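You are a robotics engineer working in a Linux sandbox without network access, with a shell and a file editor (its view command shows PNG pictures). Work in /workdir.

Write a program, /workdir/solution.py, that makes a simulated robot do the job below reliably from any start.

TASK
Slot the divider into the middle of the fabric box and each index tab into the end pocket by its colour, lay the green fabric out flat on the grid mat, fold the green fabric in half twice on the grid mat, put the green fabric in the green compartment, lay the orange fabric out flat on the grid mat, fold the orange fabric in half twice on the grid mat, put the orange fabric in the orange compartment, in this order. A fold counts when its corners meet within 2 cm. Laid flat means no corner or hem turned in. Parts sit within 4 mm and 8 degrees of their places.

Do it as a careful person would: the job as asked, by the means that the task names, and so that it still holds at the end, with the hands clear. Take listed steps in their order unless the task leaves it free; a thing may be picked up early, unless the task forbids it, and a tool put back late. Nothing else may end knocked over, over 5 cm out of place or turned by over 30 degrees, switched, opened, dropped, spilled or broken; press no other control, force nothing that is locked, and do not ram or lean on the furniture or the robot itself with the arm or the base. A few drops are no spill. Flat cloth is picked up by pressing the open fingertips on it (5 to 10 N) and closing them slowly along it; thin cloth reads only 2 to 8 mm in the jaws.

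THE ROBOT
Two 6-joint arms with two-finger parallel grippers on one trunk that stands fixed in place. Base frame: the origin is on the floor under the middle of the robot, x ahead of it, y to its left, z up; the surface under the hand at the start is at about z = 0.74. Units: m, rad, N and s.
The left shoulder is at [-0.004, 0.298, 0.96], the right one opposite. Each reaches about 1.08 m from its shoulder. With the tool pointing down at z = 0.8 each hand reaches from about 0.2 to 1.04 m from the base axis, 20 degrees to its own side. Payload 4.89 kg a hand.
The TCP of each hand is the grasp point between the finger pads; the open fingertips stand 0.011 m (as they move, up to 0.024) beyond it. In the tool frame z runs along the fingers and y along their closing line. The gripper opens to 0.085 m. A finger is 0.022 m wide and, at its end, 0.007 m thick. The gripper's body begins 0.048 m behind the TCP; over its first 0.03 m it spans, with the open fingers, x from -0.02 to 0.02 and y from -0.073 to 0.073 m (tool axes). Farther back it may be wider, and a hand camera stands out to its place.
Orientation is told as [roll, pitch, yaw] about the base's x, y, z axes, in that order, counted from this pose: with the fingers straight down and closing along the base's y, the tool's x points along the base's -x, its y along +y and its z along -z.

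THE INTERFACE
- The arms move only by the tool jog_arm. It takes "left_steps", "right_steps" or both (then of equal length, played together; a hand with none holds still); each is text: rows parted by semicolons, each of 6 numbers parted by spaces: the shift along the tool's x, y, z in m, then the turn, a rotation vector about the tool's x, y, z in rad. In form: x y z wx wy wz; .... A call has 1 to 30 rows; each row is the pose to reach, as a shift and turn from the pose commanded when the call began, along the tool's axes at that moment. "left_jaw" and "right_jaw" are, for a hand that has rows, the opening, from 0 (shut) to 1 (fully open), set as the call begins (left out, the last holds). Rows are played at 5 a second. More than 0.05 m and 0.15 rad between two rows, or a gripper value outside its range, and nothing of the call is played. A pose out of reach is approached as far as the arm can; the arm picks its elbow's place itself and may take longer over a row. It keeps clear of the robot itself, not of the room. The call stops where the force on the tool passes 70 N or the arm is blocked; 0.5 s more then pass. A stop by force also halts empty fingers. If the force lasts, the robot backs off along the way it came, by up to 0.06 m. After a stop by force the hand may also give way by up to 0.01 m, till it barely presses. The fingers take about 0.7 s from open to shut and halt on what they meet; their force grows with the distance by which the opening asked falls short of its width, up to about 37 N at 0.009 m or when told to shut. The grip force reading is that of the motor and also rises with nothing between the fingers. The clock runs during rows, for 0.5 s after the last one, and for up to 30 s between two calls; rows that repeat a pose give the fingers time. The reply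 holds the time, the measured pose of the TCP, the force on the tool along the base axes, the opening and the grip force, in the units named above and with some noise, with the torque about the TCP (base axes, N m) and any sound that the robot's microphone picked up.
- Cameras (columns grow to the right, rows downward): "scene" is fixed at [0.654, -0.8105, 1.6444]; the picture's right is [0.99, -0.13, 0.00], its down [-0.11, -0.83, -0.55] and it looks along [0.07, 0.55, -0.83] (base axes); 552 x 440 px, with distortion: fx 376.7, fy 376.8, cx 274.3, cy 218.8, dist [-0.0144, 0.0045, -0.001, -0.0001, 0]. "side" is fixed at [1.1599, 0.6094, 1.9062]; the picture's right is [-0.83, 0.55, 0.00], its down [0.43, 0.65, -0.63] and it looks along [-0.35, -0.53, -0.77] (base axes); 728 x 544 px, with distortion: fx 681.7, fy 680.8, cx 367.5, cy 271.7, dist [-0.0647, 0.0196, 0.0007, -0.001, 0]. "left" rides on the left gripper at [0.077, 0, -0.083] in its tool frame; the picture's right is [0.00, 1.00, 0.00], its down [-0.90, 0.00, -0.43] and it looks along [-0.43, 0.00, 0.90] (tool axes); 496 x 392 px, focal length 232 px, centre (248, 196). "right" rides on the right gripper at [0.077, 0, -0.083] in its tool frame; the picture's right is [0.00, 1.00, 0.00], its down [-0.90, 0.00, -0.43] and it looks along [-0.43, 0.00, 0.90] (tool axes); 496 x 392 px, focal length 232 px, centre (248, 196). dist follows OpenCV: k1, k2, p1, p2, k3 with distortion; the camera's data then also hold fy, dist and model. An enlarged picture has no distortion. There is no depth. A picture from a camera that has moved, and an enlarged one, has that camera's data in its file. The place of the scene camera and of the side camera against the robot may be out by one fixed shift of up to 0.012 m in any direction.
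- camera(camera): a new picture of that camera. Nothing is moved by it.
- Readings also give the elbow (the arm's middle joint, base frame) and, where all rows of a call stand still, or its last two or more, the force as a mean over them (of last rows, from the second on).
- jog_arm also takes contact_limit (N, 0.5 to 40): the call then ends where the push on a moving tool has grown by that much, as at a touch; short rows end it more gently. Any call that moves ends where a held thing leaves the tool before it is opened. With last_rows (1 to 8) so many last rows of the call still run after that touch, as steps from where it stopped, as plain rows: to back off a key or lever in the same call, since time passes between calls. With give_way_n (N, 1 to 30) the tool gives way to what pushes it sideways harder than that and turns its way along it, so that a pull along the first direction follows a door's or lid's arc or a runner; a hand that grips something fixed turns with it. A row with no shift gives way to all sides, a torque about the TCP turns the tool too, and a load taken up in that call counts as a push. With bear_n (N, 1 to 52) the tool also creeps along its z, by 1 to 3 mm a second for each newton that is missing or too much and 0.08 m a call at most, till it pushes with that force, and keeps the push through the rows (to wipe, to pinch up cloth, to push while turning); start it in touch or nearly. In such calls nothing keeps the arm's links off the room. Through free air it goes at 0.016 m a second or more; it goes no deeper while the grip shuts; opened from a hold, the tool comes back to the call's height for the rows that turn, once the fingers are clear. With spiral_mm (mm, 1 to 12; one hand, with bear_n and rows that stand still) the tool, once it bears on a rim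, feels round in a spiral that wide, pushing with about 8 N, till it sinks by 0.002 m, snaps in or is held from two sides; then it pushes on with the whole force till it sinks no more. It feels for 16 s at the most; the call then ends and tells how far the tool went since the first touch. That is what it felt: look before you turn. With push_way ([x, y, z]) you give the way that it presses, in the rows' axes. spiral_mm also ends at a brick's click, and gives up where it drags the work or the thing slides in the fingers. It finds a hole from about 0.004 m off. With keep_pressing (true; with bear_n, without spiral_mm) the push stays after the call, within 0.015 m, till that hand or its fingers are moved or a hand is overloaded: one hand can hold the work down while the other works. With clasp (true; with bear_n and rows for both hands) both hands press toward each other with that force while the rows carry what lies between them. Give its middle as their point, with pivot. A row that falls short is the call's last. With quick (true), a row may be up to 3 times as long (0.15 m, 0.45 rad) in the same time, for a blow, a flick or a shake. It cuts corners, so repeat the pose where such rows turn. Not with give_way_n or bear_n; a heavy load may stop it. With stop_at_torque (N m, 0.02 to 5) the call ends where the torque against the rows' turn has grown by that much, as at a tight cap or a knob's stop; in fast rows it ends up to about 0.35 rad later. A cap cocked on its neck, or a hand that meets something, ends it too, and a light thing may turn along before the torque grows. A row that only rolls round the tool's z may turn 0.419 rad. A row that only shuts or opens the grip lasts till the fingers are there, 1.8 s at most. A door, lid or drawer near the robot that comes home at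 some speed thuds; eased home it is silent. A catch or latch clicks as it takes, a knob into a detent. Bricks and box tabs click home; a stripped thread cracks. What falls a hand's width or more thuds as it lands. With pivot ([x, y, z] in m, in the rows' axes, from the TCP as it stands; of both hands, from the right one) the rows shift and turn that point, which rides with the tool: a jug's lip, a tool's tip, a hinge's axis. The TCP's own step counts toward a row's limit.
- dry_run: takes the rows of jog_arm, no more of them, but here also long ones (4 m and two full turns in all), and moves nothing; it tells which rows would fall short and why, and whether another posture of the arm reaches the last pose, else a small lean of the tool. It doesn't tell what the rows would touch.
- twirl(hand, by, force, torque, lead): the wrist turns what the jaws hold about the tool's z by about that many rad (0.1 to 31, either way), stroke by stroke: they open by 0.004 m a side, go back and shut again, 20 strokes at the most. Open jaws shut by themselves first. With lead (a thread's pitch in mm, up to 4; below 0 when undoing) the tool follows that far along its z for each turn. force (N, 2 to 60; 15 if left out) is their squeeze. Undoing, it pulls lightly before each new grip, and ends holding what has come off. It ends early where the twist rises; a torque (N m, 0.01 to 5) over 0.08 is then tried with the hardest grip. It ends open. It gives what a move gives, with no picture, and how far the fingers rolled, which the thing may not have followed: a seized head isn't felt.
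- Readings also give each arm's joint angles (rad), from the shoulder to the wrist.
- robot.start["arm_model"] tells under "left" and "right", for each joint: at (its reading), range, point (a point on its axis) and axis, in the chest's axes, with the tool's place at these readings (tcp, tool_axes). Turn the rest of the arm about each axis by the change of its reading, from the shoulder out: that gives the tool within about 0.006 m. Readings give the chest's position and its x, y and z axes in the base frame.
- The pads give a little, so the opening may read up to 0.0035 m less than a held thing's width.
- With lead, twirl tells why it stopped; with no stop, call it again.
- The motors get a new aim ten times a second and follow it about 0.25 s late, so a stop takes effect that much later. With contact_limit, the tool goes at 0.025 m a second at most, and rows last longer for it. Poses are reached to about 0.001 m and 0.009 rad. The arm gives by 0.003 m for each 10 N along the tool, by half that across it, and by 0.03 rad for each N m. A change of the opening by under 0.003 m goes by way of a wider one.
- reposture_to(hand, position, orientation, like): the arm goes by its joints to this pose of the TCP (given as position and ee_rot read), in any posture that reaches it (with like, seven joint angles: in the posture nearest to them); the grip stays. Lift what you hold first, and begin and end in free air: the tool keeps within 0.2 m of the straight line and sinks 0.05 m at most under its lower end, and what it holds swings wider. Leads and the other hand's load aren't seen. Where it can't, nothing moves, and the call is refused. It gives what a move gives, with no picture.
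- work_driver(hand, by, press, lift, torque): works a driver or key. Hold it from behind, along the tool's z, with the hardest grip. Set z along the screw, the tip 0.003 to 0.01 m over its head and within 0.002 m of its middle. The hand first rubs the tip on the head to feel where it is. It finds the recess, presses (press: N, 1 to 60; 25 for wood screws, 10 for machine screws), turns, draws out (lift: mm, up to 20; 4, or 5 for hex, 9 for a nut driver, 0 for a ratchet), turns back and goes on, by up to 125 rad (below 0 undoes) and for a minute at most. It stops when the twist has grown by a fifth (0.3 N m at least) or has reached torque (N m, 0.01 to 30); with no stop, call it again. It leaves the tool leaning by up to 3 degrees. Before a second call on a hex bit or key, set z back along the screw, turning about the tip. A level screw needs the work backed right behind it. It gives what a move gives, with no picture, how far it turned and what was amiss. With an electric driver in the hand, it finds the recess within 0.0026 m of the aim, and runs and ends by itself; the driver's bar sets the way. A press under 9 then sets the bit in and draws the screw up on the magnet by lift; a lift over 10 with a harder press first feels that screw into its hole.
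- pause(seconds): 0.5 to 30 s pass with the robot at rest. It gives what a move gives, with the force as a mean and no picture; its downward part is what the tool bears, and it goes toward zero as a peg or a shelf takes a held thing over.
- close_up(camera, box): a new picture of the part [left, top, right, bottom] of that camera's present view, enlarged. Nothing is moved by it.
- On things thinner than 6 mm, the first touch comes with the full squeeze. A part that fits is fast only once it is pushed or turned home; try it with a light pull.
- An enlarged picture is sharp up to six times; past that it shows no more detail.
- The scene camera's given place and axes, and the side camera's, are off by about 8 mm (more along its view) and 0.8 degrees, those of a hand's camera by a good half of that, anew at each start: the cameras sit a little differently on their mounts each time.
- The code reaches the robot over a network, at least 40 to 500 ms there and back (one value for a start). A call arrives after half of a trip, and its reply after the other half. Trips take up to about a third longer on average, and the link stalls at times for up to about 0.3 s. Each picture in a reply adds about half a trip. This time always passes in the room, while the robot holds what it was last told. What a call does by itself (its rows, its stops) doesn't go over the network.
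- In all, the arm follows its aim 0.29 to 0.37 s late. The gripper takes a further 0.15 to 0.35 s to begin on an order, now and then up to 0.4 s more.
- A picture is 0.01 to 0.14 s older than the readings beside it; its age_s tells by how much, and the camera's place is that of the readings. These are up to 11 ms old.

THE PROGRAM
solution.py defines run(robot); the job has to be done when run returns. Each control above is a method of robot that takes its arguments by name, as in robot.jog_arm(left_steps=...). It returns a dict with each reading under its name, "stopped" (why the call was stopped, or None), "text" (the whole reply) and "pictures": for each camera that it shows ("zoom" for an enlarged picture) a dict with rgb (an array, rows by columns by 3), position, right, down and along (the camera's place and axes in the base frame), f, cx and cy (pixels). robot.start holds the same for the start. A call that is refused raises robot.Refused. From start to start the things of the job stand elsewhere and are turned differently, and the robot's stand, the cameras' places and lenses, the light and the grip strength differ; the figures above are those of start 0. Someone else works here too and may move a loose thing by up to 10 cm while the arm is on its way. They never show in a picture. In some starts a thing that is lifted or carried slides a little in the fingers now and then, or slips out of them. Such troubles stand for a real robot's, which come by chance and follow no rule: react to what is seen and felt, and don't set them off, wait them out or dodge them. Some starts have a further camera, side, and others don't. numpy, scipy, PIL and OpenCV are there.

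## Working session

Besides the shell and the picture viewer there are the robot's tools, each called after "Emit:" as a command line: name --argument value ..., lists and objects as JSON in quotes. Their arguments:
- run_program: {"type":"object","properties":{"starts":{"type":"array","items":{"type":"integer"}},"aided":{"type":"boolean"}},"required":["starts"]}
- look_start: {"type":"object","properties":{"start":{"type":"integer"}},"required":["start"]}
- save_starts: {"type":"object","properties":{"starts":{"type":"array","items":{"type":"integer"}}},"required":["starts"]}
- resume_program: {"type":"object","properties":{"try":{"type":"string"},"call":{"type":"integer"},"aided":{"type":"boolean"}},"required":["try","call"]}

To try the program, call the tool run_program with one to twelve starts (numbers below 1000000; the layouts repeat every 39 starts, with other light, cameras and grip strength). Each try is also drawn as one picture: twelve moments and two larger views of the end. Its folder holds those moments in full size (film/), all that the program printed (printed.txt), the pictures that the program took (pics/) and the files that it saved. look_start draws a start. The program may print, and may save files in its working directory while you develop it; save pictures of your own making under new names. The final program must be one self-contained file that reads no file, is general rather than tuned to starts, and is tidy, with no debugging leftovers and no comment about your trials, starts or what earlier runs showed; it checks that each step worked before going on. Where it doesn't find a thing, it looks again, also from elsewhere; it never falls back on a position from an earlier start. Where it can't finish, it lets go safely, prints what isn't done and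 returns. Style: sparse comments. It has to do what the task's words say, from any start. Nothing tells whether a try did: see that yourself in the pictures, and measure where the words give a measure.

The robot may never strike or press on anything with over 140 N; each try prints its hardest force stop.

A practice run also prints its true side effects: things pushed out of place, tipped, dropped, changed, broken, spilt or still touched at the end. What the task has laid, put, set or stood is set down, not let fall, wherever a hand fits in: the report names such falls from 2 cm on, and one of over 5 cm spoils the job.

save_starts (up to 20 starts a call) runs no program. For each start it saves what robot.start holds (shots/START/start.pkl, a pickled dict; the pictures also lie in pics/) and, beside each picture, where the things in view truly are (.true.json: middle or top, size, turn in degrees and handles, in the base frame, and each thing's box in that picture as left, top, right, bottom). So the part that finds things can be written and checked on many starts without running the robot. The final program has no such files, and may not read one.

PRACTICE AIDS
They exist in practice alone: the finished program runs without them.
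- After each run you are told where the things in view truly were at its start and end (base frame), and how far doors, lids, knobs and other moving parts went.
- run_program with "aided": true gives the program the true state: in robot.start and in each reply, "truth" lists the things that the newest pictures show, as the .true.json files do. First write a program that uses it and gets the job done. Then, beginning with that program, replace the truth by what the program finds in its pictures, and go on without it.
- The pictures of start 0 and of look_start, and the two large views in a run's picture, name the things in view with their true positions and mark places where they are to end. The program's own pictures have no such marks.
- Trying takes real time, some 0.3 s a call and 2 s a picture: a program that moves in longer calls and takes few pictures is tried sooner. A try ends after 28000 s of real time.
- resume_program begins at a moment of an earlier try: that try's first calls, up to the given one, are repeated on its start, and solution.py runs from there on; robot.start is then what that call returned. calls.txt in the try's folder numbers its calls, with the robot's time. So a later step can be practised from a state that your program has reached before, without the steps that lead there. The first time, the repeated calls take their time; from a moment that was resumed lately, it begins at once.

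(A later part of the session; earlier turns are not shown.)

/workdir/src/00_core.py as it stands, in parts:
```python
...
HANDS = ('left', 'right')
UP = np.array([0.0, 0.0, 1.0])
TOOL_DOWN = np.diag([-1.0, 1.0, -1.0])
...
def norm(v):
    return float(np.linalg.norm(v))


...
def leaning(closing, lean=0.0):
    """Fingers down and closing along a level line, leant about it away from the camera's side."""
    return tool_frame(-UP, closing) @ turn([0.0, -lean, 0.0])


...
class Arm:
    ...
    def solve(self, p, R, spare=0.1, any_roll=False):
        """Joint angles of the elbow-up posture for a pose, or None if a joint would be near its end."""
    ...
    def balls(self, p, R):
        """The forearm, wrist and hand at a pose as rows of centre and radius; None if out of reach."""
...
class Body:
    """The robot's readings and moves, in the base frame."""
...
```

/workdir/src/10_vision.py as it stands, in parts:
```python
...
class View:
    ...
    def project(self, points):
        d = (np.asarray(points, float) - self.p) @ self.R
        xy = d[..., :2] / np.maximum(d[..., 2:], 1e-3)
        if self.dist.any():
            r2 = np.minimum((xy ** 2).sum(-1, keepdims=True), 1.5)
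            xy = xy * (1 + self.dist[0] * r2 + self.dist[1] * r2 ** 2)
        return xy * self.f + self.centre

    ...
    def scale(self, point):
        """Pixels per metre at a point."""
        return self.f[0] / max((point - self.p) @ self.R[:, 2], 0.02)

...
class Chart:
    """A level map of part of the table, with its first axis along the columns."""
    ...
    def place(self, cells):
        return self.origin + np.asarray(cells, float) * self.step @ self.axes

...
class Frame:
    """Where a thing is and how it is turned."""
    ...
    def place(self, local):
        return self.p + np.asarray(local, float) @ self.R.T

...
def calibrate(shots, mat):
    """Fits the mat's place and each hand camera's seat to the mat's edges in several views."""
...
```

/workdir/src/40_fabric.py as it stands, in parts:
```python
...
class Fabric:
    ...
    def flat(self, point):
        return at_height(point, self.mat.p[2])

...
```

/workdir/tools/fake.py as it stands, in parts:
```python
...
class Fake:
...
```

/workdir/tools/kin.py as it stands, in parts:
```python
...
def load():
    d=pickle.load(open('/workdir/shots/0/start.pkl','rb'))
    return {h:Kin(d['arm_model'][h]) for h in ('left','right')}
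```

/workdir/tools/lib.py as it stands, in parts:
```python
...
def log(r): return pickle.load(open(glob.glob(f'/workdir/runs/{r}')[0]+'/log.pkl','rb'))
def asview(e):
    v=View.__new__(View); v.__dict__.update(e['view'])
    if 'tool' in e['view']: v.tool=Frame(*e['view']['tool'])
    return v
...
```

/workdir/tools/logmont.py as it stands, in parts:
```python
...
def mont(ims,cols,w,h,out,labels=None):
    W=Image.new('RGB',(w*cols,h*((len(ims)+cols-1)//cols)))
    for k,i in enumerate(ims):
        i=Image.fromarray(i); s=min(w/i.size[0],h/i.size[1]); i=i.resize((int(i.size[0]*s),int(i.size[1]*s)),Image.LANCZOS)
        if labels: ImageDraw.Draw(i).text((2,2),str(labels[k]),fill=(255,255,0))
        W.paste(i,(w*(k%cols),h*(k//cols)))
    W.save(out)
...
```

```bash
cd /workdir && cat src/dev.py src/dev2.py body.py; cat tools/lib.py tools/seq.py tools/st1.py tools/brief.py
```

```text
import os, pickle, time, sys, traceback
START=int(os.getcwd().split('start')[-1].split('_')[0]) if 'start' in os.getcwd() else 0
np.set_printoptions(precision=4,suppress=True,linewidth=200)
LOG=[]; T0=time.time(); BODY=[]
def note(*a):
    with open('notes.txt','a') as f: print('[%d %.0f %.0f]'%(BODY[0].robot._n if BODY else 0,BODY[0].now['time'] if BODY else 0,time.time()-T0),*a,file=f)
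_look=Eyes.look
def look(self,camera,points=None,margin=0.02,tag=''):
    v=_look(self,camera,points,margin)
    d=dict(v.__dict__)
    if 'tool' in d: d['tool']=(v.tool.p,v.tool.R)
    LOG.append(dict(tag=tag or sys._getframe(1).f_code.co_name,cam=camera,view=d,pic=dict(rgb=v.rgb),read={k:x for k,x in self.body.now.items() if k not in('pictures','text')}))
    v.index=len(LOG)-1
    return v
Eyes.look=look
def savelog(): pickle.dump(LOG,open('log.pkl','wb'))
def thing(tr,name):
    for t in tr or []:
        if t['name']==name: return t
def show(b,h,tag=''):
    r=b.now; note(tag,h,r[h+'_position'],r[h+'_ee_rot'],'F',r[h+'_wrist_force'],'w',r[h+'_gripper_width'],r[h+'_gripper_force'],r['stopped'])
def park_pose(b,h):
    base=b.arms[h].base
    return np.array([0.50,0.12 if h=='left' else -0.50,1.05]),TOOL_DOWN
def setup(robot):
    b=Body(robot); BODY.append(b); e=Eyes(b)
    mat=spot_mat(list(e.first.values()))
    shots=[]
    for h in HANDS:
        other=HANDS[h=='left']; out=b.arms[h].outward(mat.p); side=np.cross(UP,out)
        plan=[(35,0,0,.40),(38,-22,-75,.33),(25,15,70,.36),(55,0,0,.34)] if h=='left' else [(5,0,0,.42),(15,60,-80,.33),(25,0,150,.34),(15,-70,80,.36)]
        for k,(tilt,az,roll,dist) in enumerate(plan):
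            d=-UP*np.cos(np.radians(tilt))+turn(UP*np.radians(az))@out*np.sin(np.radians(tilt))
            p,R=e.aimed(h,mat.p,d,dist,turn(UP*np.radians(roll))@side)
            if b.arms[h].solve(p,R) is None: note('unreachable',h,k); continue
            b.sweep({h:[(p,R)],other:[park_pose(b,other)]} if k==0 else {h:[(p,R)]}); b.wait(0.5)
            v=e.look(h,tag='cal')
            if k==0:
                mat=spot_mat([v]) or mat; v.white=e.white[h]=table_white(v,mat)
            shots.append((h,v))
    t=time.process_time()
    mat,seats=calibrate(shots,mat); e.seats=seats
    note('mat',mat.p,np.degrees(bearing(mat.R[:,0])),seats,time.process_time()-t)
    for c in e.fixed: e.white[c]=table_white(e.first[c],mat)
    return b,e,mat
def peek(b,e,h,point,d,dist,size,tag,closing=None):
    if closing is None: closing=np.cross(UP,b.arms[h].outward(point))
    for c in (closing,-closing):
        p,R=e.aimed(h,point,d,dist,c)
        if b.arms[h].solve(p,R) is not None: break
    else: note('peek unreachable',tag); return
    b.move(h,p,R,jaw=0.085)
    return e.look(h,[point],size,tag=tag)
def quad(C):
    box=cv2.boxPoints(cv2.minAreaRect(C[:,:2].astype(np.float32)))
    return np.c_[box,np.full(4,C[0,2])]
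_play=Body.play
def play(self,paths,jaws=None,**o):
    r=_play(self,paths,jaws,**o)
    for h,pa in paths.items():
        p,R=self.pose(h); dp=norm(p-pa[-1][0]); dr=norm(rotvec(R.T@pa[-1][1]))
        if 'contact_limit' not in o and (r or ((dp>0.008 or dr>0.04) and 'bear_n' not in o)): note('OFF',h,'%.4f %.3f'%(dp,dr),r)
    return r
Body.play=play
def quick_setup(robot):
    b=Body(robot); BODY.append(b); e=Eyes(b); mat=Frame.flat([.725,-.226,.74],np.radians(-9))
    for c in e.fixed: e.white[c]=table_white(e.first[c],mat)
    shots=[]; h='right'; out=b.arms[h].outward(mat.p); side=np.cross(UP,out)
    for k,(tilt,az,roll,dist) in enumerate([(5,0,0,.42),(15,60,-80,.33),(15,-70,80,.36)]):
        d=-UP*np.cos(np.radians(tilt))+turn(UP*np.radians(az))@out*np.sin(np.radians(tilt))
        p,R=e.aimed(h,mat.p,d,dist,turn(UP*np.radians(roll))@side)
        b.sweep({h:[(p,R)],'left':[park_pose(b,'left')]})
        v=e.look(h,tag='cal')
        if k==0: v.white=e.white[h]=table_white(v,mat)
        v.white=e.white[h]; shots.append((h,v))
    mat,seats=calibrate(shots,mat); e.seats.update(seats); mat.p[2]=0.74
    return b,e,mat
VARIANT=(START//3)%3; TIME_LIMIT=215
SHAKES=[[np.array([0,0,.14]),np.array([0,.12,0])],[np.array([0,.12,0]),np.array([0,0,.14])]][START%2]
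SHAKE2=[np.array([0,0,.12]),np.array([.11,0,0])][START%2]
class Cell:
    def __init__(s,robot):
        s.body,s.eyes,s.mat=setup(robot); s.chance=np.random.default_rng(START)
    def park(s,h): return park_pose(s.body,h)
    def free(s,p): return s.mat.local(p)[...,1]<0.19
    def find_heap(s,c): return s.mat.place([-.03,-.1,0])
    def clear(s,p,R):
        c=s.mat.local(p+Arm.HAND[:,:3]@R.T); r=Arm.HAND[:,3]
        return not ((c[:,1]+r>0.19)&(c[:,2]-r<0.06)).any()
    def snapshot(s,tag):
        c=s.eyes.fixed[-1]; s.eyes.look(c,[s.body.pose(h)[0]+dz*UP for h in HANDS for dz in (0,-0.25) if s.body.width(h)<0.02],0.08,tag=tag)
    def watcher(s):
        out=s.body.arms['left'].outward(s.mat.p)
        return {'left':s.eyes.aimed('left',s.mat.place([LANE,0,.22]),out-0.55*UP,0.40,np.cross(UP,out))}
    def watch(s,tag): s.eyes.look('left',[s.mat.place([LANE,0,z]) for z in (.13,.37)],0.07,tag=tag)
def closeups(f,pts,tag):
    b,e=f.body,f.eyes
    for p in pts: peek(b,e,'right',p,-UP+0.5*b.arms['right'].outward(p),0.2,0.045,tag)
def chain(robot):
    cell=Cell(robot); mat=cell.mat; U,V=mat.R[:,0],mat.R[:,1]
    col=['green','orange','orange'][START%3]; k=START//3
    f=Fabric(cell,col)
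    cloth=f.spread(np.array([.62,-.47,.74] if col=='green' else [.79,-.56,.74]),tries=7)
def run(robot):
    try: chain(robot)
    except Exception: note(traceback.format_exc())
    savelog()
import glob,sys,pickle,os
sys.path.insert(0,'/workdir/tools')
from logmont import mont
for f in sorted(glob.glob('/workdir/src/[0-9]*.py')): exec(compile(open(f).read(),f,'exec'))
np.set_printoptions(precision=4,suppress=True,linewidth=200)
def start(s): return pickle.load(open(f'/workdir/shots/{s}/start.pkl','rb'))
def log(r): return pickle.load(open(glob.glob(f'/workdir/runs/{r}')[0]+'/log.pkl','rb'))
def asview(e):
    v=View.__new__(View); v.__dict__.update(e['view'])
    if 'tool' in e['view']: v.tool=Frame(*e['view']['tool'])
    return v
def draw_mask(v,m,c=(255,255,0)):
    im=v.rgb.copy() if isinstance(v,View) else v
    cv2.drawContours(im,cv2.findContours(m.astype(np.uint8),cv2.RETR_LIST,cv2.CHAIN_APPROX_NONE)[0],-1,c,1); return im
MATF=Frame.flat([.725,-.226,.742],np.radians(-9))
def draw_cloth(v,c,crop=True):
    px=v.project(c.chart.points).astype(np.float32); im=cv2.remap(v.rgb,px,None,cv2.INTER_LINEAR)
    for p,h in zip(c.chart.cell(c.edge),c.hem): cv2.circle(im,tuple(int(round(x)) for x in p),0,(255,255,0) if h else (255,0,255),-1)
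    for k in c.corners:
        a,b=(tuple(int(x) for x in c.chart.cell(q)) for q in (k.tip,k.tip+0.03*k.inward)); cv2.line(im,a,b,(255,0,0),2)
    for h in c.hems():
        idx=(h.corner.index+h.sense*np.arange(15,int(h.length*1000),6))%len(c.edge)
        for i in idx:
            p,a,n=c.spot(i); cv2.circle(im,tuple(int(x) for x in c.chart.cell(p+n*(0.008 if h.sense>0 else 0.012))),1,(0,255,255) if h.end else (255,255,255),-1)
        a,b=(tuple(int(x) for x in c.chart.cell(q)) for q in (h.corner.tip,h.corner.tip+0.02*h.corner.side(h.sense))); cv2.line(im,a,b,(0,0,255) if h.sense>0 else (0,0,0),2)
    im=im[::-1].copy()
    for k in c.corners:
        x,y=c.chart.cell(k.tip+0.04*k.inward); cv2.putText(im,'%.2f/%d'%(k.merit,k.missing*1000),(int(x)-30,im.shape[0]-int(y)),0,0.45,(255,255,255),2); cv2.putText(im,'%.2f/%d'%(k.merit,k.missing*1000),(int(x)-30,im.shape[0]-int(y)),0,0.45,(0,0,0),1)
    if crop:
        x,y=c.chart.cell(c.middle); y=im.shape[0]-y; r=190
        im=cv2.getRectSubPix(im,(2*r,2*r),(float(x),float(y)))
    return im
def colour_of(v):
    ch=Chart(MATF.p,(.13,.13),.003); return max(('green','orange'),key=lambda c:ch.draw(v,dyed(v,c)).sum())
from lib import *
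# seq.py run size out tags starts...
run,size,out,tags=sys.argv[1],int(sys.argv[2]),sys.argv[3],sys.argv[4].split(',')
rows=[]
for s in sys.argv[5:]:
    row=[]
    for k,e in enumerate(log(f'{run}_start{s}')):
        if e['tag'] not in tags: continue
        v=asview(e); col=e.get('colour') or ['green','orange','orange'][int(s)%3]
        ch=Chart(MATF.place([-.02,-.03,0]),(.19,.22),.001,np.radians(-9))
        if e['tag'] in('survey','tail','check'):
            im=cv2.remap(v.rgb,v.project(ch.points).astype(np.float32),None,cv2.INTER_LINEAR)[::-1]
            if k<11 and not row: im=v.rgb
        else: im=v.rgb
        im=np.clip(im*(150/max(np.percentile(im,80),60)),0,255).astype(np.uint8)
        row.append((im,'%s %d %s'%(s,k,e['tag'][:5])))
    rows.append(row)
n=1920//size
ims=[];L=[]
for row in rows:
    row+=[(np.zeros((9,9,3),np.uint8),'')]*(-len(row)%n)
    ims+=[r[0] for r in row]; L+=[r[1] for r in row]
mont(ims,n,size,int(size*1.12),out,L)
from lib import *
import time
def relief(views,chart,zs):
    imgs=[]
    for v in views:
        g=np.log(v.rgb[...,2].astype(np.float32)+v.rgb[...,0]*0+8); s=v.scale(chart.points[100,100])/1000
        g=cv2.GaussianBlur(g,(0,0),0.8*s)-cv2.GaussianBlur(g,(0,0),4*s); g/=np.sqrt(cv2.GaussianBlur(g*g,(0,0),5*s)+0.02**2); imgs.append(g)
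    cost=[]
    p0=[v.project(chart.points).astype(np.float32) for v in views]
    for z in zs:
        w=np.array([cv2.remap(g,v.project(chart.points+z*UP).astype(np.float32),None,cv2.INTER_LINEAR) for g,v in zip(imgs,views)])
        cost.append(cv2.GaussianBlur(w.var(0),(0,0),4))
    cost=np.array(cost); k=np.clip((cost+0.003*np.arange(len(zs))[:,None,None]).argmin(0),1,len(zs)-2)
    a,b,c=(np.take_along_axis(cost,(k+d)[None],0)[0] for d in(-1,0,1))
    return zs[k]+(zs[1]-zs[0])*np.clip(0.5*(a-c)/np.maximum(a-2*b+c,1e-6),-1,1),b
ims=[];L=[]
for s,ks in [(9,(12,13,14)),(11,(23,24,25)),(4,(14,15,16)),(8,(18,19,20)),(0,(18,19)),(10,(14,15))]:
    lg=log(f'012_start{s}'); vs=[asview(lg[k]) for k in ks]
    ch=Chart(MATF.place([-.04,-.06,-.002]),(.14,.16),.001,np.radians(-9)); t=time.time()
    z,c=relief(vs,ch,np.arange(-.006,.025,.001)); print(time.time()-t)
    im=cv2.remap(vs[1].rgb,vs[1].project(ch.points+z[...,None]*UP*0).astype(np.float32),None,cv2.INTER_LINEAR)
    col=cv2.applyColorMap(np.clip((z+.004)/.02*255,0,255).astype(np.uint8),cv2.COLORMAP_JET)[...,::-1].copy(); col[c>0.3]=0
    ims+=[(im*1.3).clip(0,255).astype(np.uint8)[::-1],col[::-1]]; L+=[s,'']
mont(ims,6,320,366,'view/a.png',L)
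import sys,re,glob
run=sys.argv[1]
for s in sys.argv[2:] or sorted((d.split('start')[-1] for d in glob.glob(f'/workdir/runs/{run}_start*')),key=int):
    t=open(f'/workdir/runs/{run}_start{s}/notes.txt').read()
    t=re.sub(r'np\.float64\(([^)]*)\)',r'\1',t)
    out=[]
    for l in t.split('\n'):
        m=re.match(r'\[(\d+) (\d+) \d+\] (.*)',l)
        if not m:
            if l.strip(): out.append(l.strip()[:150])
            continue
        x=m[3]
        if x.startswith('pinched'): x='P'+','.join('%s%.1f/%.0f'%(h[0],1000*float(w),float(g)) for h,w,g in re.findall(r"'(\w+)', ([-\d.e]+), ([-\d.e]+)",x))
        elif x.startswith('cloth'): x='\n  [%s] '%m[2]+x[7:11]+' '+' '.join('%s/%s'%(c[0][1:],c[1]) for c in re.findall(r'\] ([\d.]+) (\d+)',x))
        elif x.startswith('mat'): x=x[:36]
        elif x.startswith(('corner','lay_out','stretch_out')): continue
        x=re.sub(r'(\d\.\d{3})\d+',r'\1',x); x=re.sub(r'(?<!\d)0\.',r'.',x).replace(', ',',')
        out.append(x[:110])
    print('==',s,'|'.join(out))
```

```bash
cd /workdir && nproc && which gcc cc g++ clang; python3 -c "import numba" ; python3 -c "import mujoco"; cat tools/fake.py tools/fakerun.py tools/logmont.py; for r in 005 006 007 008 009 010; do for d in runs/${r}_start*; do python3 - "$d" <<'E'
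import pickle,sys,os
d=sys.argv[1]
if os.path.exists(d+'/log.pkl'):
    lg=pickle.load(open(d+'/log.pkl','rb')); print(d,' '.join(e['tag'][:4]+e['cam'][0] for e in lg))
E
break; done; done
```

```text
2
"""Kinematics-only stand-in, to catch plain coding errors before a real try."""
from lib import *
class Fake:
    class Refused(Exception): pass
    def __init__(s,n=0):
        s.start=start(n); s.r=dict(s.start); s._n=0; s.b=Body(s); s.mount=Eyes(s.b).mounts; s.scenes=[]; s.k=0; s.minroom=1
    def jog_arm(s,**k):
        s._n+=1; s.r=dict(s.r); n=0; s.b.now=s.r; allp={h:[s.b.pose(h)] for h in HANDS}
        for h in HANDS:
            if h+'_steps' not in k: continue
            rows=np.array([r.split() for r in k[h+'_steps'].split(';')],float); n=len(rows); assert n<=30
            s.b.now=s.r; p,R=s.b.pose(h); last=(p,R); lq=s.b.joints(h)
            for r in rows:
                P,Q=p+R@r[:3],R@turn(r[3:]); m=3 if k.get('quick') else 1
                assert norm(P-last[0])<=.05*m and norm(rotvec(last[1].T@Q))<=.15*m,(h,'step',norm(P-last[0]),norm(rotvec(last[1].T@Q)))
                q=s.b.arms[h].solve(P,Q,spare=0.0)
                if q is None: print('  UNREACHABLE',s._n,h,P)
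                else:
                    if np.abs(q-lq)[:5].max()>.8: print('  JUMP',s._n,h,lq,q)
                    lq=q; pts=s.b.arms[h].forward(q)[2]
                    if pts[3:,2].min()<.87: print('  LOW WRIST',s._n,h,pts[3:].round(2).tolist())
                last=(P,Q); allp[h].append(last)
            s.r[h+'_position']=[round(float(x),5) for x in P]; s.r[h+'_ee_rot']=[round(float(x),5) for x in Rotation.from_matrix(Q@TOOL_DOWN).as_euler('xyz')]; s.r[h+'_joint angles']=list(np.insert(lq,2,0))
            if h+'_jaw' in k:
                if k[h+'_jaw']>0 and s.r[h+'_gripper_width']<.003: s.pending=True
                s.r[h+'_gripper_width']=max(k[h+'_jaw']*.085,.002)
        rm=[s.b.room({h:allp[h][min(i,len(allp[h])-1)] for h in HANDS}) for i in range(0,n+1,2)]; rm=[x for x in rm if x>-1]
        if rm and min(rm)<0.015: print('  ROOM',s._n,round(min(rm),3))
        if getattr(s,'pending',0): s.k+=1; s.pending=False
        s.r['time']+=n/5+.8; return s.r
    def pause(s,seconds): s._n+=1; s.r['time']+=seconds+.5; return s.r
    def camera(s,camera): return s.close_up(camera,None)
    def close_up(s,camera,box):
        s._n+=1; pic=dict(s.start['pictures'][camera]); s.b.now=s.r
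        if camera in HANDS:
            F=Frame(*s.b.pose(camera)).holding(s.mount[camera]); pic.update(position=F.p,right=F.R[:,0],down=F.R[:,1],along=F.R[:,2])
        v=View(pic); px=np.stack(np.meshgrid(np.arange(v.size[0]),np.arange(v.size[1])),-1); M=Frame.flat([.725,-.226,.74],np.radians(-9))
        l=M.local(v.on_plane(px,.74)); im=np.full(pic['rgb'].shape,150,np.uint8)
        im[(np.abs(l[...,0])<.16)&(np.abs(l[...,1])<.175)]=(70,105,150)
        if s.scenes and s._n>6:
            u,w,a,hu,hv,cut=s.scenes[min(s.k+(camera=='left' and s.r['right_gripper_width']<.003),len(s.scenes)-1)]; c=Frame.flat([u,w,0],a).local(l)
            m=(np.abs(c[...,0])<hu)&(np.abs(c[...,1])<hv)&(c[...,0]+c[...,1]>-cut)
            im[m]=(70,120,70) if s.green else (170,95,55); im[m&((c[...,0]+hu)%.018>.009)&((c[...,0]+hu)%.018<.014)&(c[...,0]<hu-.008)]=150
        pic['rgb']=cv2.GaussianBlur(im,(0,0),.6); return dict(pictures={camera:pic})
import sys,os; sys.path.insert(0,'/workdir/tools')
from fake import *
os.makedirs('/tmp/fk',exist_ok=True); os.chdir('/tmp/fk')
for n in map(int,sys.argv[1:]):
    if os.path.exists('notes.txt'): os.remove('notes.txt')
    G={}; exec(compile(open('/workdir/solution.py').read(),'sol','exec'),G); G['START']=n
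    f=Fake(n); f.green=n%3==0
    f.scenes=[(-.06,-.26,1,.05,.05,1) if f.green else (.1,-.33,-1.3,.05,.05,1),(0,-.02,.78 if n%4<2 else 2.36,.125,.125,.1),(0,0,0,.125,.125,1),(-.02,.02,-.7,.063,.125,1),(-.04,.05,.85,.063,.063,1)]
    G['run'](f); print(os.popen("grep -v -E 'pinched|pull' notes.txt | cut -c1-200").read())
import sys,pickle,numpy as np
from PIL import Image, ImageDraw
def mont(ims,cols,w,h,out,labels=None):
    W=Image.new('RGB',(w*cols,h*((len(ims)+cols-1)//cols)))
    for k,i in enumerate(ims):
        i=Image.fromarray(i); s=min(w/i.size[0],h/i.size[1]); i=i.resize((int(i.size[0]*s),int(i.size[1]*s)),Image.LANCZOS)
        if labels: ImageDraw.Draw(i).text((2,2),str(labels[k]),fill=(255,255,0))
        W.paste(i,(w*(k%cols),h*(k//cols)))
    W.save(out)
if __name__=='__main__':
    out,cols,w,h,tags=sys.argv[1],int(sys.argv[2]),int(sys.argv[3]),int(sys.argv[4]),sys.argv[5].split(',')
    ims=[];L=[]
    for r in sys.argv[6:]:
        for k,e in enumerate(pickle.load(open(r+'/log.pkl','rb'))):
            if tags==['all'] or e['tag'] in tags: ims.append(e['pic']['rgb']);L.append('%s %d %s'%(r.split('start')[-1],k,e['tag']))
    mont(ims,cols,w,h,out,L)
runs/005_start0 s turnl turnl turnl turnl turnl turnl turnl ownr laidr turnl turnl turnl turnl turnl turnl turnl ownr laidr turnl turnl turnl turnl turnl turnl turnl ownr laidr
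runs/006_start0 call call call call calr calr calr calr trail diags diags triar shees shees flatr
runs/007_start4 flatr top-r slanr top-r slanr slanr slanr w0l bearl closl closl closl closl upl downl openl offl off3l topr
runs/008_start0 calr calr calr Atopr Asidr flatr Btopr Bsidr flatr
runs/009_start0 calr calr calr survr survr survr survr survr
runs/010_start0 calr calr calr survr a0l b0l c0l d0l survr a1l b1l c1l d1l survr a2l b2l c2l d2lwhich: no gcc in (/usr/local/sbin:/usr/local/bin:/usr/sbin:/usr/bin:/sbin:/bin)
which: no cc in (/usr/local/sbin:/usr/local/bin:/usr/sbin:/usr/bin:/sbin:/bin)
which: no g++ in (/usr/local/sbin:/usr/local/bin:/usr/sbin:/usr/bin:/sbin:/bin)
which: no clang in (/usr/local/sbin:/usr/local/bin:/usr/sbin:/usr/bin:/sbin:/bin)
Traceback (most recent call last):
  File "<string>", line 1, in <module>
    import numba
ModuleNotFoundError: No module named 'numba'
```

```bash
cd /workdir && python3 -c "import mujoco; print(mujoco.__version__)"; cat > tools/st2.py <<'E'
from lib import *
import time
def relief(views,chart,heights):
    size=chart.points.shape[1::-1]
    cells=np.float32([[0,0],[size[0],0],size,[0,size[1]]])
    images=[]
    for view in views:
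        mm=view.scale(chart.points.mean((0,1)))/1000
        ink=np.log(view.rgb[...,::2].astype(np.float32)+8)
        ink=cv2.GaussianBlur(ink,(0,0),0.7*mm)-cv2.GaussianBlur(ink,(0,0),3*mm)
        images.append(ink/np.sqrt(cv2.GaussianBlur((ink**2).sum(-1),(0,0),4*mm)+0.02**2)[...,None])
    cost=[]
    for z in heights:
        maps=[cv2.getPerspectiveTransform(cells,view.project(chart.place(cells)+z*UP).astype(np.float32)) for view in views]
        laid=[cv2.warpPerspective(im,M,size,flags=cv2.INTER_LINEAR|cv2.WARP_INVERSE_MAP) for im,M in zip(images,maps)]
        mean=sum(laid)/len(laid)
        d=sum((im-mean)**2 for im in laid)
        cost.append(cv2.GaussianBlur(d[...,0]+d[...,1],(0,0),0.0035/chart.step)/len(laid))
    cost=np.array(cost); k=np.clip((cost+0.002*np.arange(len(heights),dtype=np.float32)[:,None,None]).argmin(0),1,len(heights)-2)
    a,b,c=(np.take_along_axis(cost,(k+d)[None],0)[0] for d in(-1,0,1))
    return heights[k]+(heights[1]-heights[0])*np.clip(0.5*(a-c)/np.maximum(a-2*b+c,1e-6),-1,1),b,a-2*b+c
ims=[];L=[]
for s in (0,4,7):
  lg=log(f'012_start{s}'); shots=[(e['cam'],asview(e)) for e in lg if e['tag']=='cal']
  for h,v in shots: v.white=[w for hh,w in shots if hh==h][0].white
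  mat,seats=calibrate(shots,Frame.flat([.725,-.226,.74],np.radians(-9)))
  vs=[v for h,v in shots if h=='right']
  ch=Chart(mat.place([.02,-.24,0]),(.24,.15),.001,np.radians(-9)); t=time.time()
  z,c,cur=relief(vs,ch,np.arange(-.006,.03,.001)); print(time.time()-t)
  im=cv2.remap(vs[0].rgb,vs[0].project(ch.points).astype(np.float32),None,cv2.INTER_LINEAR)
  col=cv2.applyColorMap(np.clip((z+.004)/.03*255,0,255).astype(np.uint8),cv2.COLORMAP_JET)[...,::-1].copy(); col[c>0.3]=0
  ims+=[(im*1.3).clip(0,255).astype(np.uint8)[::-1],col[::-1]]; L+=[s,'']
mont(ims,2,640,400,'view/a.png',L)
E
python3 tools/st2.py
```

```text
3.10.0
1.0122230052947998Traceback (most recent call last):
  File "/workdir/tools/st2.py", line 26, in <module>
    mat,seats=calibrate(shots,Frame.flat([.725,-.226,.74],np.radians(-9)))
              ~~~~~~~~~^^^^^^^^^^^^^^^^^^^^^^^^^^^^^^^^^^^^^^^^^^^^^^^^^^^
  File "/workdir/src/10_vision.py", line 228, in calibrate
    raise Trouble('the hand cameras do not agree on the mat')
lib.Trouble: the hand cameras do not agree on the mat
```

View /workdir/view/a.png

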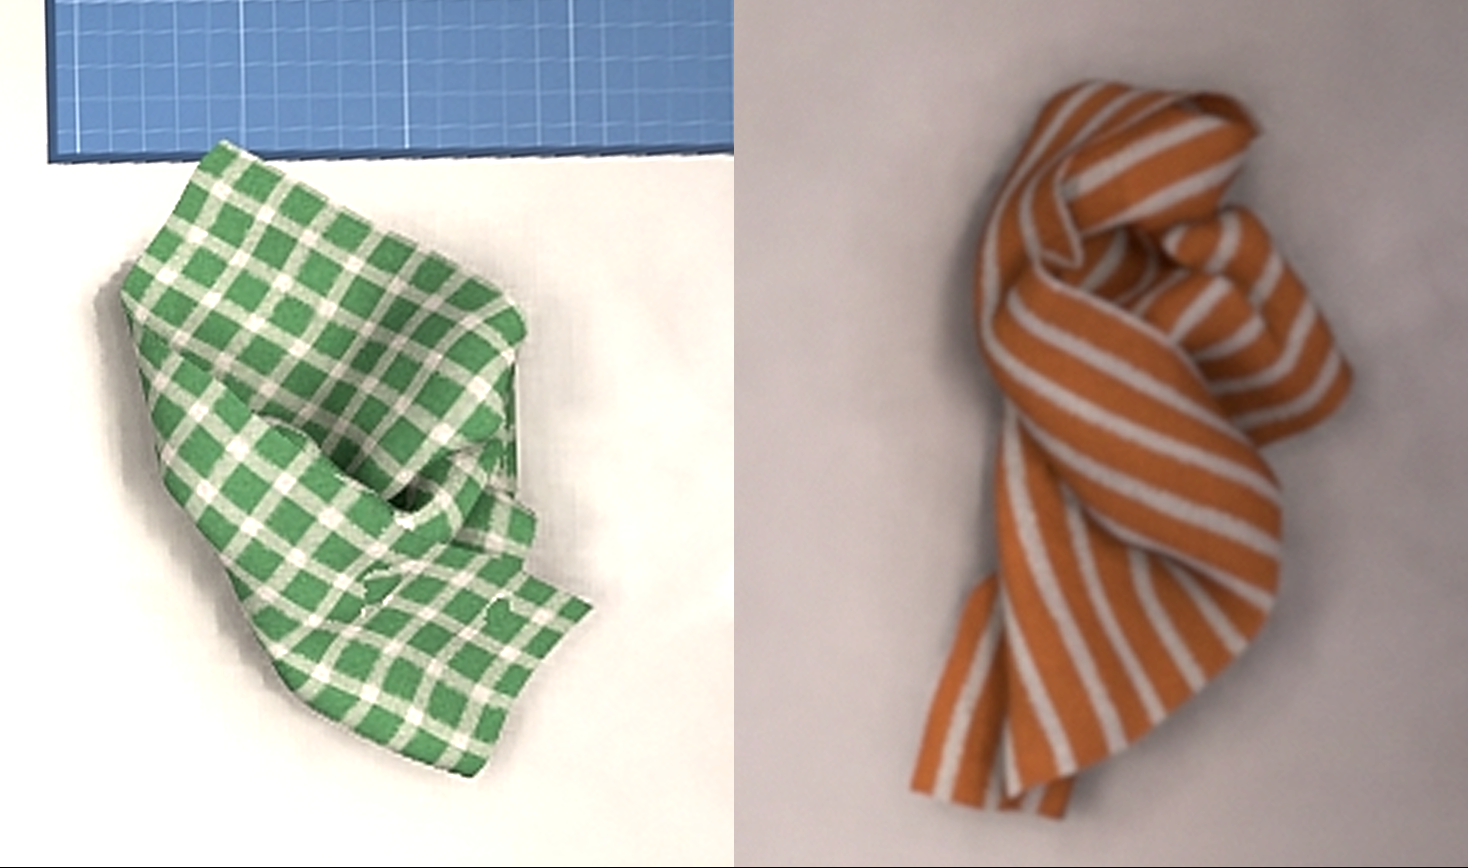

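```bash
cd /workdir && sed -i 's/if hh==h\]\[0\].white/if hh==h][-1].white/' tools/st2.py && python3 tools/st2.py
```

```text
1.0234639644622803
0.9758179187774658
0.9598040580749512
```

View /workdir/view/a.png

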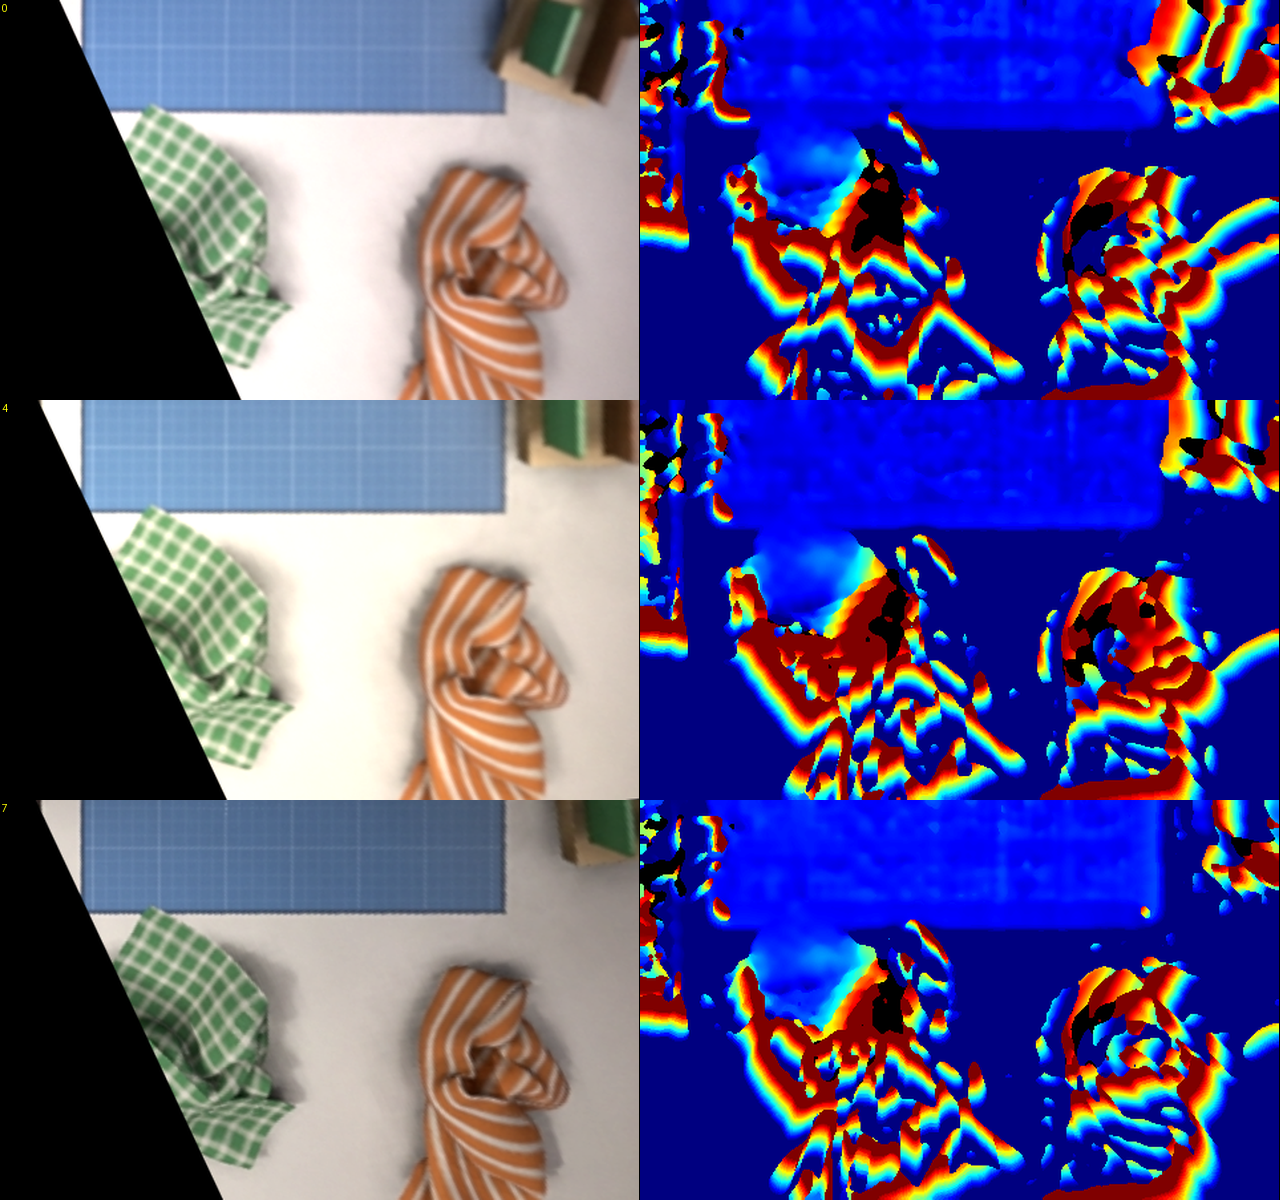

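```bash
cd /workdir && cat > /tmp/t.py <<'E'
import sys; sys.path.insert(0,'/workdir/tools')
from fake import *
import time
f=Fake(0); b=Body(f); a=b.arms['left']
t=time.time()
for i in range(100): a.solve(np.array([.6,-.1+i*.001,.77]),TOOL_DOWN)
print((time.time()-t)/100)
print(a.at,a.limits,a.points,a.axes,a.tcp,a.R,sep='\n')
E
python3 /tmp/t.py; grep -h -B3 -A2 "OFF" runs/012_start*/notes.txt | cut -c1-160 | head -70
```

```text
0.003282163143157959
[0.4787 0.341  1.2931 1.6341 1.5708 0.4786]
[[-2.9671  2.9671]
 [-1.6581  1.9548]
 [ 0.0349  2.8623]
 [-1.1519  4.7648]
 [-2.9671  2.9671]
 [-3.0543  3.0543]]
[[ 0.0599  0.42    0.96  ]
 [-0.0037  0.2975  0.96  ]
 [ 0.1829  0.3483  1.3605]
 [ 0.53    0.168   1.3357]
 [ 0.4715  0.0553  1.3357]
 [ 0.5603  0.0092  1.2357]]
[[ 0.      0.     -1.    ]
 [ 0.4608  0.8875  0.    ]
 [ 0.4608  0.8875  0.    ]
 [-0.4608 -0.8875  0.    ]
 [ 0.8875 -0.4608  0.    ]
 [ 0.      0.      1.    ]]
[0.5603 0.0092 1.0936]
[[-1.      0.0004  0.    ]
 [ 0.0004  1.      0.    ]
 [ 0.      0.     -1.    ]]
[28 53 59] stretch_out
[33 68 101] pinched [('right', 0.0022, 6.0)]
[33 68 101] corner [-0.1103 -0.2069  0.    ]
[40 90 206] OFF right 0.0080 0.002 None
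[43 96 251] OFF right 0.0087 0.004 None
[46 104 305] tail 0.261 []
[50 119 377] tail 0.260 []
--
[57 137 434] stretch_out
[62 154 479] pinched [('right', 0.0026, 5.2)]
[62 154 479] corner [ 0.0275 -0.0306  0.    ]
[66 167 554] OFF right 0.0090 0.000 None
[69 173 582] OFF right 0.0108 0.008 None
[75 187 659] tail 0.241 []
[82 203 729] cloth 0.0297 ['[ 0.06 -0.14] 0.92 2', '[-0.14 -0.01] 0.41 1', '[-0.02 -0.05] 0.35 2']
[82 203 729] stretch_out
[87 215 758] pinched [('right', 0.0017, 37.1)]
[87 215 758] corner [ 0.0201 -0.1364  0.    ]
[91 228 804] OFF right 0.0080 0.003 None
[97 240 840] OFF right 0.0101 0.003 None
[100 248 870] tail 0.295 []
[104 262 920] tail 0.250 []
--
[26 39 47] mat [ 0.7259 -0.225   0.742 ] -9.31444913737972 {'left': array([ 0.0026,  0.0026, -0.    ,  0.0041, -0.012 , -0.0028]), 'right': array([-0.0029,  0.0
[28 44 53] cloth 0.0180 ['[ 0.07 -0.42] 0.65 2']
[28 44 53] stretch_out
[33 57 94] OFF right 0.0066 0.005 stopped in row 2 (right hand): the held thing left the tool; the commanded pose is now the measured one
[33 57 94] pinched [('right', 0.0, 0.0)]
[33 57 94] the orange fabric is not in the fingers
--
[105 209 849] stretch_out
[110 219 874] pinched [('right', 0.0016, 25.7)]
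[110 219 874] corner [-0.1043 -0.0823  0.    ]
[117 237 935] OFF right 0.0083 0.001 None
[123 249 971] tail 0.257 []
[130 262 1001] cloth 0.0337 ['[ 0.08 -0.08] 0.32 11', '[-0.03 -0.26] 0.10 0']
--
[28 44 56] stretch_out
[33 57 88] pinched [('right', 0.0015, 30.5)]
[33 57 88] corner [-0.1113 -0.2067  0.    ]
[40 76 169] OFF right 0.0102 0.001 None
[43 80 188] OFF right 0.0105 0.002 None
[46 88 224] tail 0.272 [(np.float64(0.82), np.float64(0.098)), (np.float64(0.82), np.float64(0.081))]
[46 88 224] run 0.075 0.3
[51 98 264] pinched [('left', 0.0017, 31.2)]
[53 106 317] taut 0.273 0.076 1.9
[55 108 328] OFF right 0.0546 0.003 None
[55 108 328] OFF left 0.0500 0.008 None
[62 120 381] cloth 0.0312 ['[-0.1  -0.01] 0.83 2']
[62 120 381] hem [[-0.07, -0.02], [0.02, 0.08]] 0.0 [np.float64(0.2), np.float64(0.2)]
--
[78 154 507] lay_out
[83 169 549] pinched [('left', 0.0014, 30.4), ('right', 0.0021, 2.6)]
[85 174 573] taut 0.202 0.019 0.4
[92 188 633] OFF left 0.0523 0.001 None
[92 188 633] OFF right 0.0413 0.000 None
[94 193 641] cloth 0.0500 ['[ 0.13 -0.1 ] 0.87 6', '[-0.09 -0.09] 0.77 4', '[0.12 0.13] 0.44 0']
[94 193 641] hem [[-0.06, -0.07], [-0.06, 0.07]] 0.0 [np.float64(0.2), np.float64(0.2)]
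--
[26 49 56] mat [ 0.7254 -0.2261  0.7398] -9.089826842026964 {'left': array([ 0.004 , -0.002 , -0.0031, -0.004 ,  0.0024, -0.008 ]), 'right': array([ 0.0014, -0.
[28 56 63] cloth 0.0179 ['[ 0.07 -0.42] 0.67 2']
[28 56 63] stretch_out
[33 68 100] OFF right 0.0095 0.006 stopped in row 2 (right hand): the held thing left the tool; the commanded pose is now the measured one
[33 68 100] pinched [('right', 0.0003, 0.1)]
[33 68 100] the orange fabric is not in the fingers
--
[78 163 532] cloth 0.0498 ['[0.06 0.14] 0.94 0', '[-0.13 -0.1 ] 0.93 1', '[ 0.08 -0.09] 0.53 2', '[-0.17  0.12] 0.35 1']
[78 163 532] hem [[0.05, 0.11], [-0.14, 0.1]] 0.0 [np.float64(0.0), np.float64(0.0)]
[78 163 532] lay_out
[80 171 542] OFF right 0.0280 0.006 stopped in row 3 (left hand): the arm was blocked (hand on the other arm); the commanded pose is now the measured one
```

```bash
cd /workdir && grep -l dry_run runs/*/calls.txt | head -3; grep -h -i "dry" runs/00[0-3]*/printed.txt | head -5 | cut -c1-500; grep -h "OFF" runs/012_start*/notes.txt | awk '$6>0.015' | cut -c1-150; ls runs/012_start0; sed -n 28,36p runs/012_start0/calls.txt | cut -c1-220
```

```text
runs/003_start0/calls.txt
[55 108 328] OFF right 0.0546 0.003 None
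[55 108 328] OFF left 0.0500 0.008 None
[92 188 633] OFF left 0.0523 0.001 None
[92 188 633] OFF right 0.0413 0.000 None
[80 171 542] OFF right 0.0280 0.006 stopped in row 3 (left hand): the arm was blocked (hand on the other arm); the commanded pose is now the measured 
[80 171 542] OFF left 0.0287 0.005 stopped in row 3 (left hand): the arm was blocked (hand on the other arm); the commanded pose is now the measured o
[69 143 594] OFF left 0.0218 0.004 None
[60 127 454] OFF right 0.0261 0.490 stopped in row 8 (right hand): the held thing left the tool; the commanded pose is now the measured one
[73 151 492] OFF left 0.0447 0.007 None
[73 151 492] OFF right 0.0384 0.008 None
[76 156 500] OFF left 0.0198 0.000 None
[76 156 500] OFF right 0.0192 0.000 None
calls.txt
film
film.png
log.pkl
notes.txt
pics
printed.txt
solution.py
28 56.7 s jog_arm
29 58.3 s jog_arm
30 60.1 s jog_arm
31 66.9 s jog_arm
32 68.3 s jog_arm
33 75.4 s jog_arm
34 79.6 s jog_arm
35 80.0 s close_up
36 84.3 s jog_arm
```

```bash
cd /workdir && grep -n -i "dry" runs/003_start0/solution.py | head; grep -i -A3 "row" runs/003_start0/notes.txt runs/003_start0/printed.txt 2>/dev/null | cut -c1-420 | head -20; grep -B8 -A3 -E "OFF left 0.0(447|523|218)" runs/012_start*/notes.txt | cut -c1-190
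```

```text
87:        print(robot.dry_run(right_steps=b.text('right',[(np.array(P),R)]))['text'])
runs/003_start0/printed.txt:right hand would fall short: row 1 (row 1: joint 3 at its end (1 is at the shoulder); short by 0.133 m and 0.0 rad; no clear posture reaches the last pose from here)
runs/003_start0/printed.txt:every row is in reach
runs/012_start3/notes.txt-[62 120 381] lay_out
runs/012_start3/notes.txt-[67 132 417] pinched [('right', 0.0017, 30.8), ('left', 0.0015, 30.6)]
runs/012_start3/notes.txt-[69 137 444] taut 0.113 0.016 0.9
runs/012_start3/notes.txt-[78 154 507] cloth 0.0495 ['[0.07 0.16] 0.94 0', '[ 0.06 -0.07] 0.69 6', '[-0.17 -0.05] 0.55 0']
runs/012_start3/notes.txt-[78 154 507] hem [[0.04, 0.15], [0.03, -0.05]] 0.0 [np.float64(0.0), np.float64(0.0)]
runs/012_start3/notes.txt-[78 154 507] lay_out
runs/012_start3/notes.txt-[83 169 549] pinched [('left', 0.0014, 30.4), ('right', 0.0021, 2.6)]
runs/012_start3/notes.txt-[85 174 573] taut 0.202 0.019 0.4
runs/012_start3/notes.txt:[92 188 633] OFF left 0.0523 0.001 None
runs/012_start3/notes.txt-[92 188 633] OFF right 0.0413 0.000 None
runs/012_start3/notes.txt-[94 193 641] cloth 0.0500 ['[ 0.13 -0.1 ] 0.87 6', '[-0.09 -0.09] 0.77 4', '[0.12 0.13] 0.44 0']
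runs/012_start3/notes.txt-[94 193 641] hem [[-0.06, -0.07], [-0.06, 0.07]] 0.0 [np.float64(0.2), np.float64(0.2)]
--
runs/012_start7/notes.txt-[33 63 120] pinched [('right', 0.0017, 32.5)]
runs/012_start7/notes.txt-[33 63 120] corner [ 0.0996 -0.4057  0.    ]
runs/012_start7/notes.txt-[46 92 296] tail 0.201 []
runs/012_start7/notes.txt-[55 109 375] cloth 0.0264 ['[ 0.02 -0.28] 0.67 0', '[ 0.01 -0.03] 0.21 21']
runs/012_start7/notes.txt-[55 109 376] hem [[-0.01, -0.27], [-0.02, -0.12]] 0.0 [np.float64(0.38), np.float64(0.38)]
runs/012_start7/notes.txt-[55 109 376] lay_out
runs/012_start7/notes.txt-[60 122 418] pinched [('right', 0.0015, 31.5), ('left', 0.0021, 31.7)]
runs/012_start7/notes.txt-[62 127 464] taut 0.133 0.012 1.4
runs/012_start7/notes.txt:[69 143 594] OFF left 0.0218 0.004 None
runs/012_start7/notes.txt-[71 147 600] cloth 0.0267 []
runs/012_start7/notes.txt-[71 147 600] stretch_out
runs/012_start7/notes.txt-[76 162 659] pinched [('right', 0.0018, 5.1)]
--
runs/012_start9/notes.txt-[55 106 301] cloth 0.0292 ['[-0.15 -0.07] 0.93 1', '[-0.05 -0.28] 0.59 1', '[ 0.02 -0.02] 0.20 1']
runs/012_start9/notes.txt-[55 106 302] hem [[-0.11, -0.08], [-0.07, -0.18]] 0.0 [np.float64(0.38), np.float64(0.38)]
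runs/012_start9/notes.txt-[55 106 302] lay_out
runs/012_start9/notes.txt-[60 121 366] pinched [('left', 0.0017, 12.4), ('right', 0.0019, 31.5)]
runs/012_start9/notes.txt-[62 126 398] taut 0.093 0.009 0.7
runs/012_start9/notes.txt-[71 144 485] cloth 0.0271 ['[-0.14  0.1 ] 0.59 1', '[0.08 0.09] 0.58 1', '[-0.14 -0.07] 0.50 2']
runs/012_start9/notes.txt-[71 144 485] hem [[-0.12, 0.07], [0.06, 0.06]] 0.0 [np.float64(0.0), np.float64(0.0)]
runs/012_start9/notes.txt-[71 144 485] lay_out
runs/012_start9/notes.txt:[73 151 492] OFF left 0.0447 0.007 None
runs/012_start9/notes.txt-[73 151 492] OFF right 0.0384 0.008 None
runs/012_start9/notes.txt-[76 156 500] OFF left 0.0198 0.000 None
runs/012_start9/notes.txt-[76 156 500] OFF right 0.0192 0.000 None
```

```bash
cd /workdir && cat > /tmp/t.py <<'E'
import sys; sys.path.insert(0,'/workdir/tools')
from fake import *
f=Fake(0); b=Body(f); M=Frame.flat([.725,-.226,.74],np.radians(-9))
def room(l,r,z=0.03):
    out=[]
    for sl,sr in itertools.product((1,-1),repeat=2):
        P={h:(M.place([*p,z]),leaning(s*M.R[:,1])) for h,p,s in (('left',l,sl),('right',r,sr))}
        L,R=(b.arms[h].balls(*P[h]) for h in HANDS)
        if L is None or R is None: out.append(None); continue
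        d=np.linalg.norm(L[:,None,:3]-R[:,:3],axis=2)-L[:,3:]-R[:,3]; i,j=np.unravel_index(d.argmin(),d.shape)
        out.append((round(d.min(),3),int(i-len(L)),int(j-len(R))))
    return out
for l,r in [((.05,.11),(-.14,.1)),((-.14,.1),(.05,.11)),((-.12,.07),(.06,.06)),((-.07,-.02),(.02,.08)),((.02,.08),(-.07,-.02)),((-.11,-.08),(-.07,-.18)),((-.02,-.12),(-.01,-.27)),((0,.11),(0,-.11)),((-.06,.1),(0.02,-.1))]: print(l,r,room(l,r))
E
python3 /tmp/t.py; grep -A6 "OFF left 0.0447" runs/012_start9/notes.txt | cut -c1-150;  grep -A4 "hand on the other" runs/012_start*/notes.txt | cut -c1-170
```

```text
(0.05, 0.11) (-0.14, 0.1) [(np.float64(0.021), -2, -1), (np.float64(-0.019), -2, -2), (np.float64(0.041), -16, -11), (np.float64(0.021), -1, -2)]
(-0.14, 0.1) (0.05, 0.11) [(np.float64(0.021), -1, -2), (np.float64(0.037), -11, -16), (np.float64(-0.019), -2, -2), (np.float64(0.021), -2, -1)]
(-0.12, 0.07) (0.06, 0.06) [(np.float64(0.011), -1, -2), (np.float64(0.032), -11, -14), (np.float64(-0.028), -2, -2), (np.float64(0.011), -2, -1)]
(-0.07, -0.02) (0.02, 0.08) [(np.float64(-0.04), -18, -16), (np.float64(-0.04), -18, -16), (np.float64(-0.04), -18, -16), (np.float64(-0.04), -18, -16)]
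(0.02, 0.08) (-0.07, -0.02) [(np.float64(0.009), -2, -4), (np.float64(0.009), -5, -2), (np.float64(0.025), -4, -1), (np.float64(0.009), -4, -2)]
(-0.11, -0.08) (-0.07, -0.18) [(np.float64(-0.006), -5, -4), None, (np.float64(-0.006), -4, -4), None]
(-0.02, -0.12) (-0.01, -0.27) [None, None, None, None]
(0, 0.11) (0, -0.11) [(np.float64(0.078), -5, -4), None, (np.float64(0.078), -4, -4), None]
(-0.06, 0.1) (0.02, -0.1) [(np.float64(0.085), -5, -4), None, (np.float64(0.085), -4, -4), None]
[73 151 492] OFF left 0.0447 0.007 None
[73 151 492] OFF right 0.0384 0.008 None
[76 156 500] OFF left 0.0198 0.000 None
[76 156 500] OFF right 0.0192 0.000 None
[76 156 500] pinched [('left', 0.0, 23.2), ('right', 0.0001, 26.1)]
[76 156 500] the green fabric is not in the fingers
[79 163 508] cloth 0.0271 ['[-0.14  0.1 ] 0.65 1', '[0.08 0.09] 0.55 2', '[-0.14 -0.07] 0.51 2']
runs/012_start6/notes.txt:[80 171 542] OFF right 0.0280 0.006 stopped in row 3 (left hand): the arm was blocked (hand on the other arm); the commanded pose is now the mea
runs/012_start6/notes.txt:[80 171 542] OFF left 0.0287 0.005 stopped in row 3 (left hand): the arm was blocked (hand on the other arm); the commanded pose is now the meas
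runs/012_start6/notes.txt-[83 177 554] pinched [('right', 0.0, 30.1), ('left', 0.0, 33.7)]
runs/012_start6/notes.txt-[83 177 554] the green fabric is not in the fingers
runs/012_start6/notes.txt-[86 184 563] cloth 0.0500 ['[0.06 0.14] 0.94 0', '[-0.13 -0.1 ] 0.93 2', '[ 0.08 -0.09] 0.60 1', '[-0.17  0.12] 0.57 0']
runs/012_start6/notes.txt-[86 184 563] stretch_out
```

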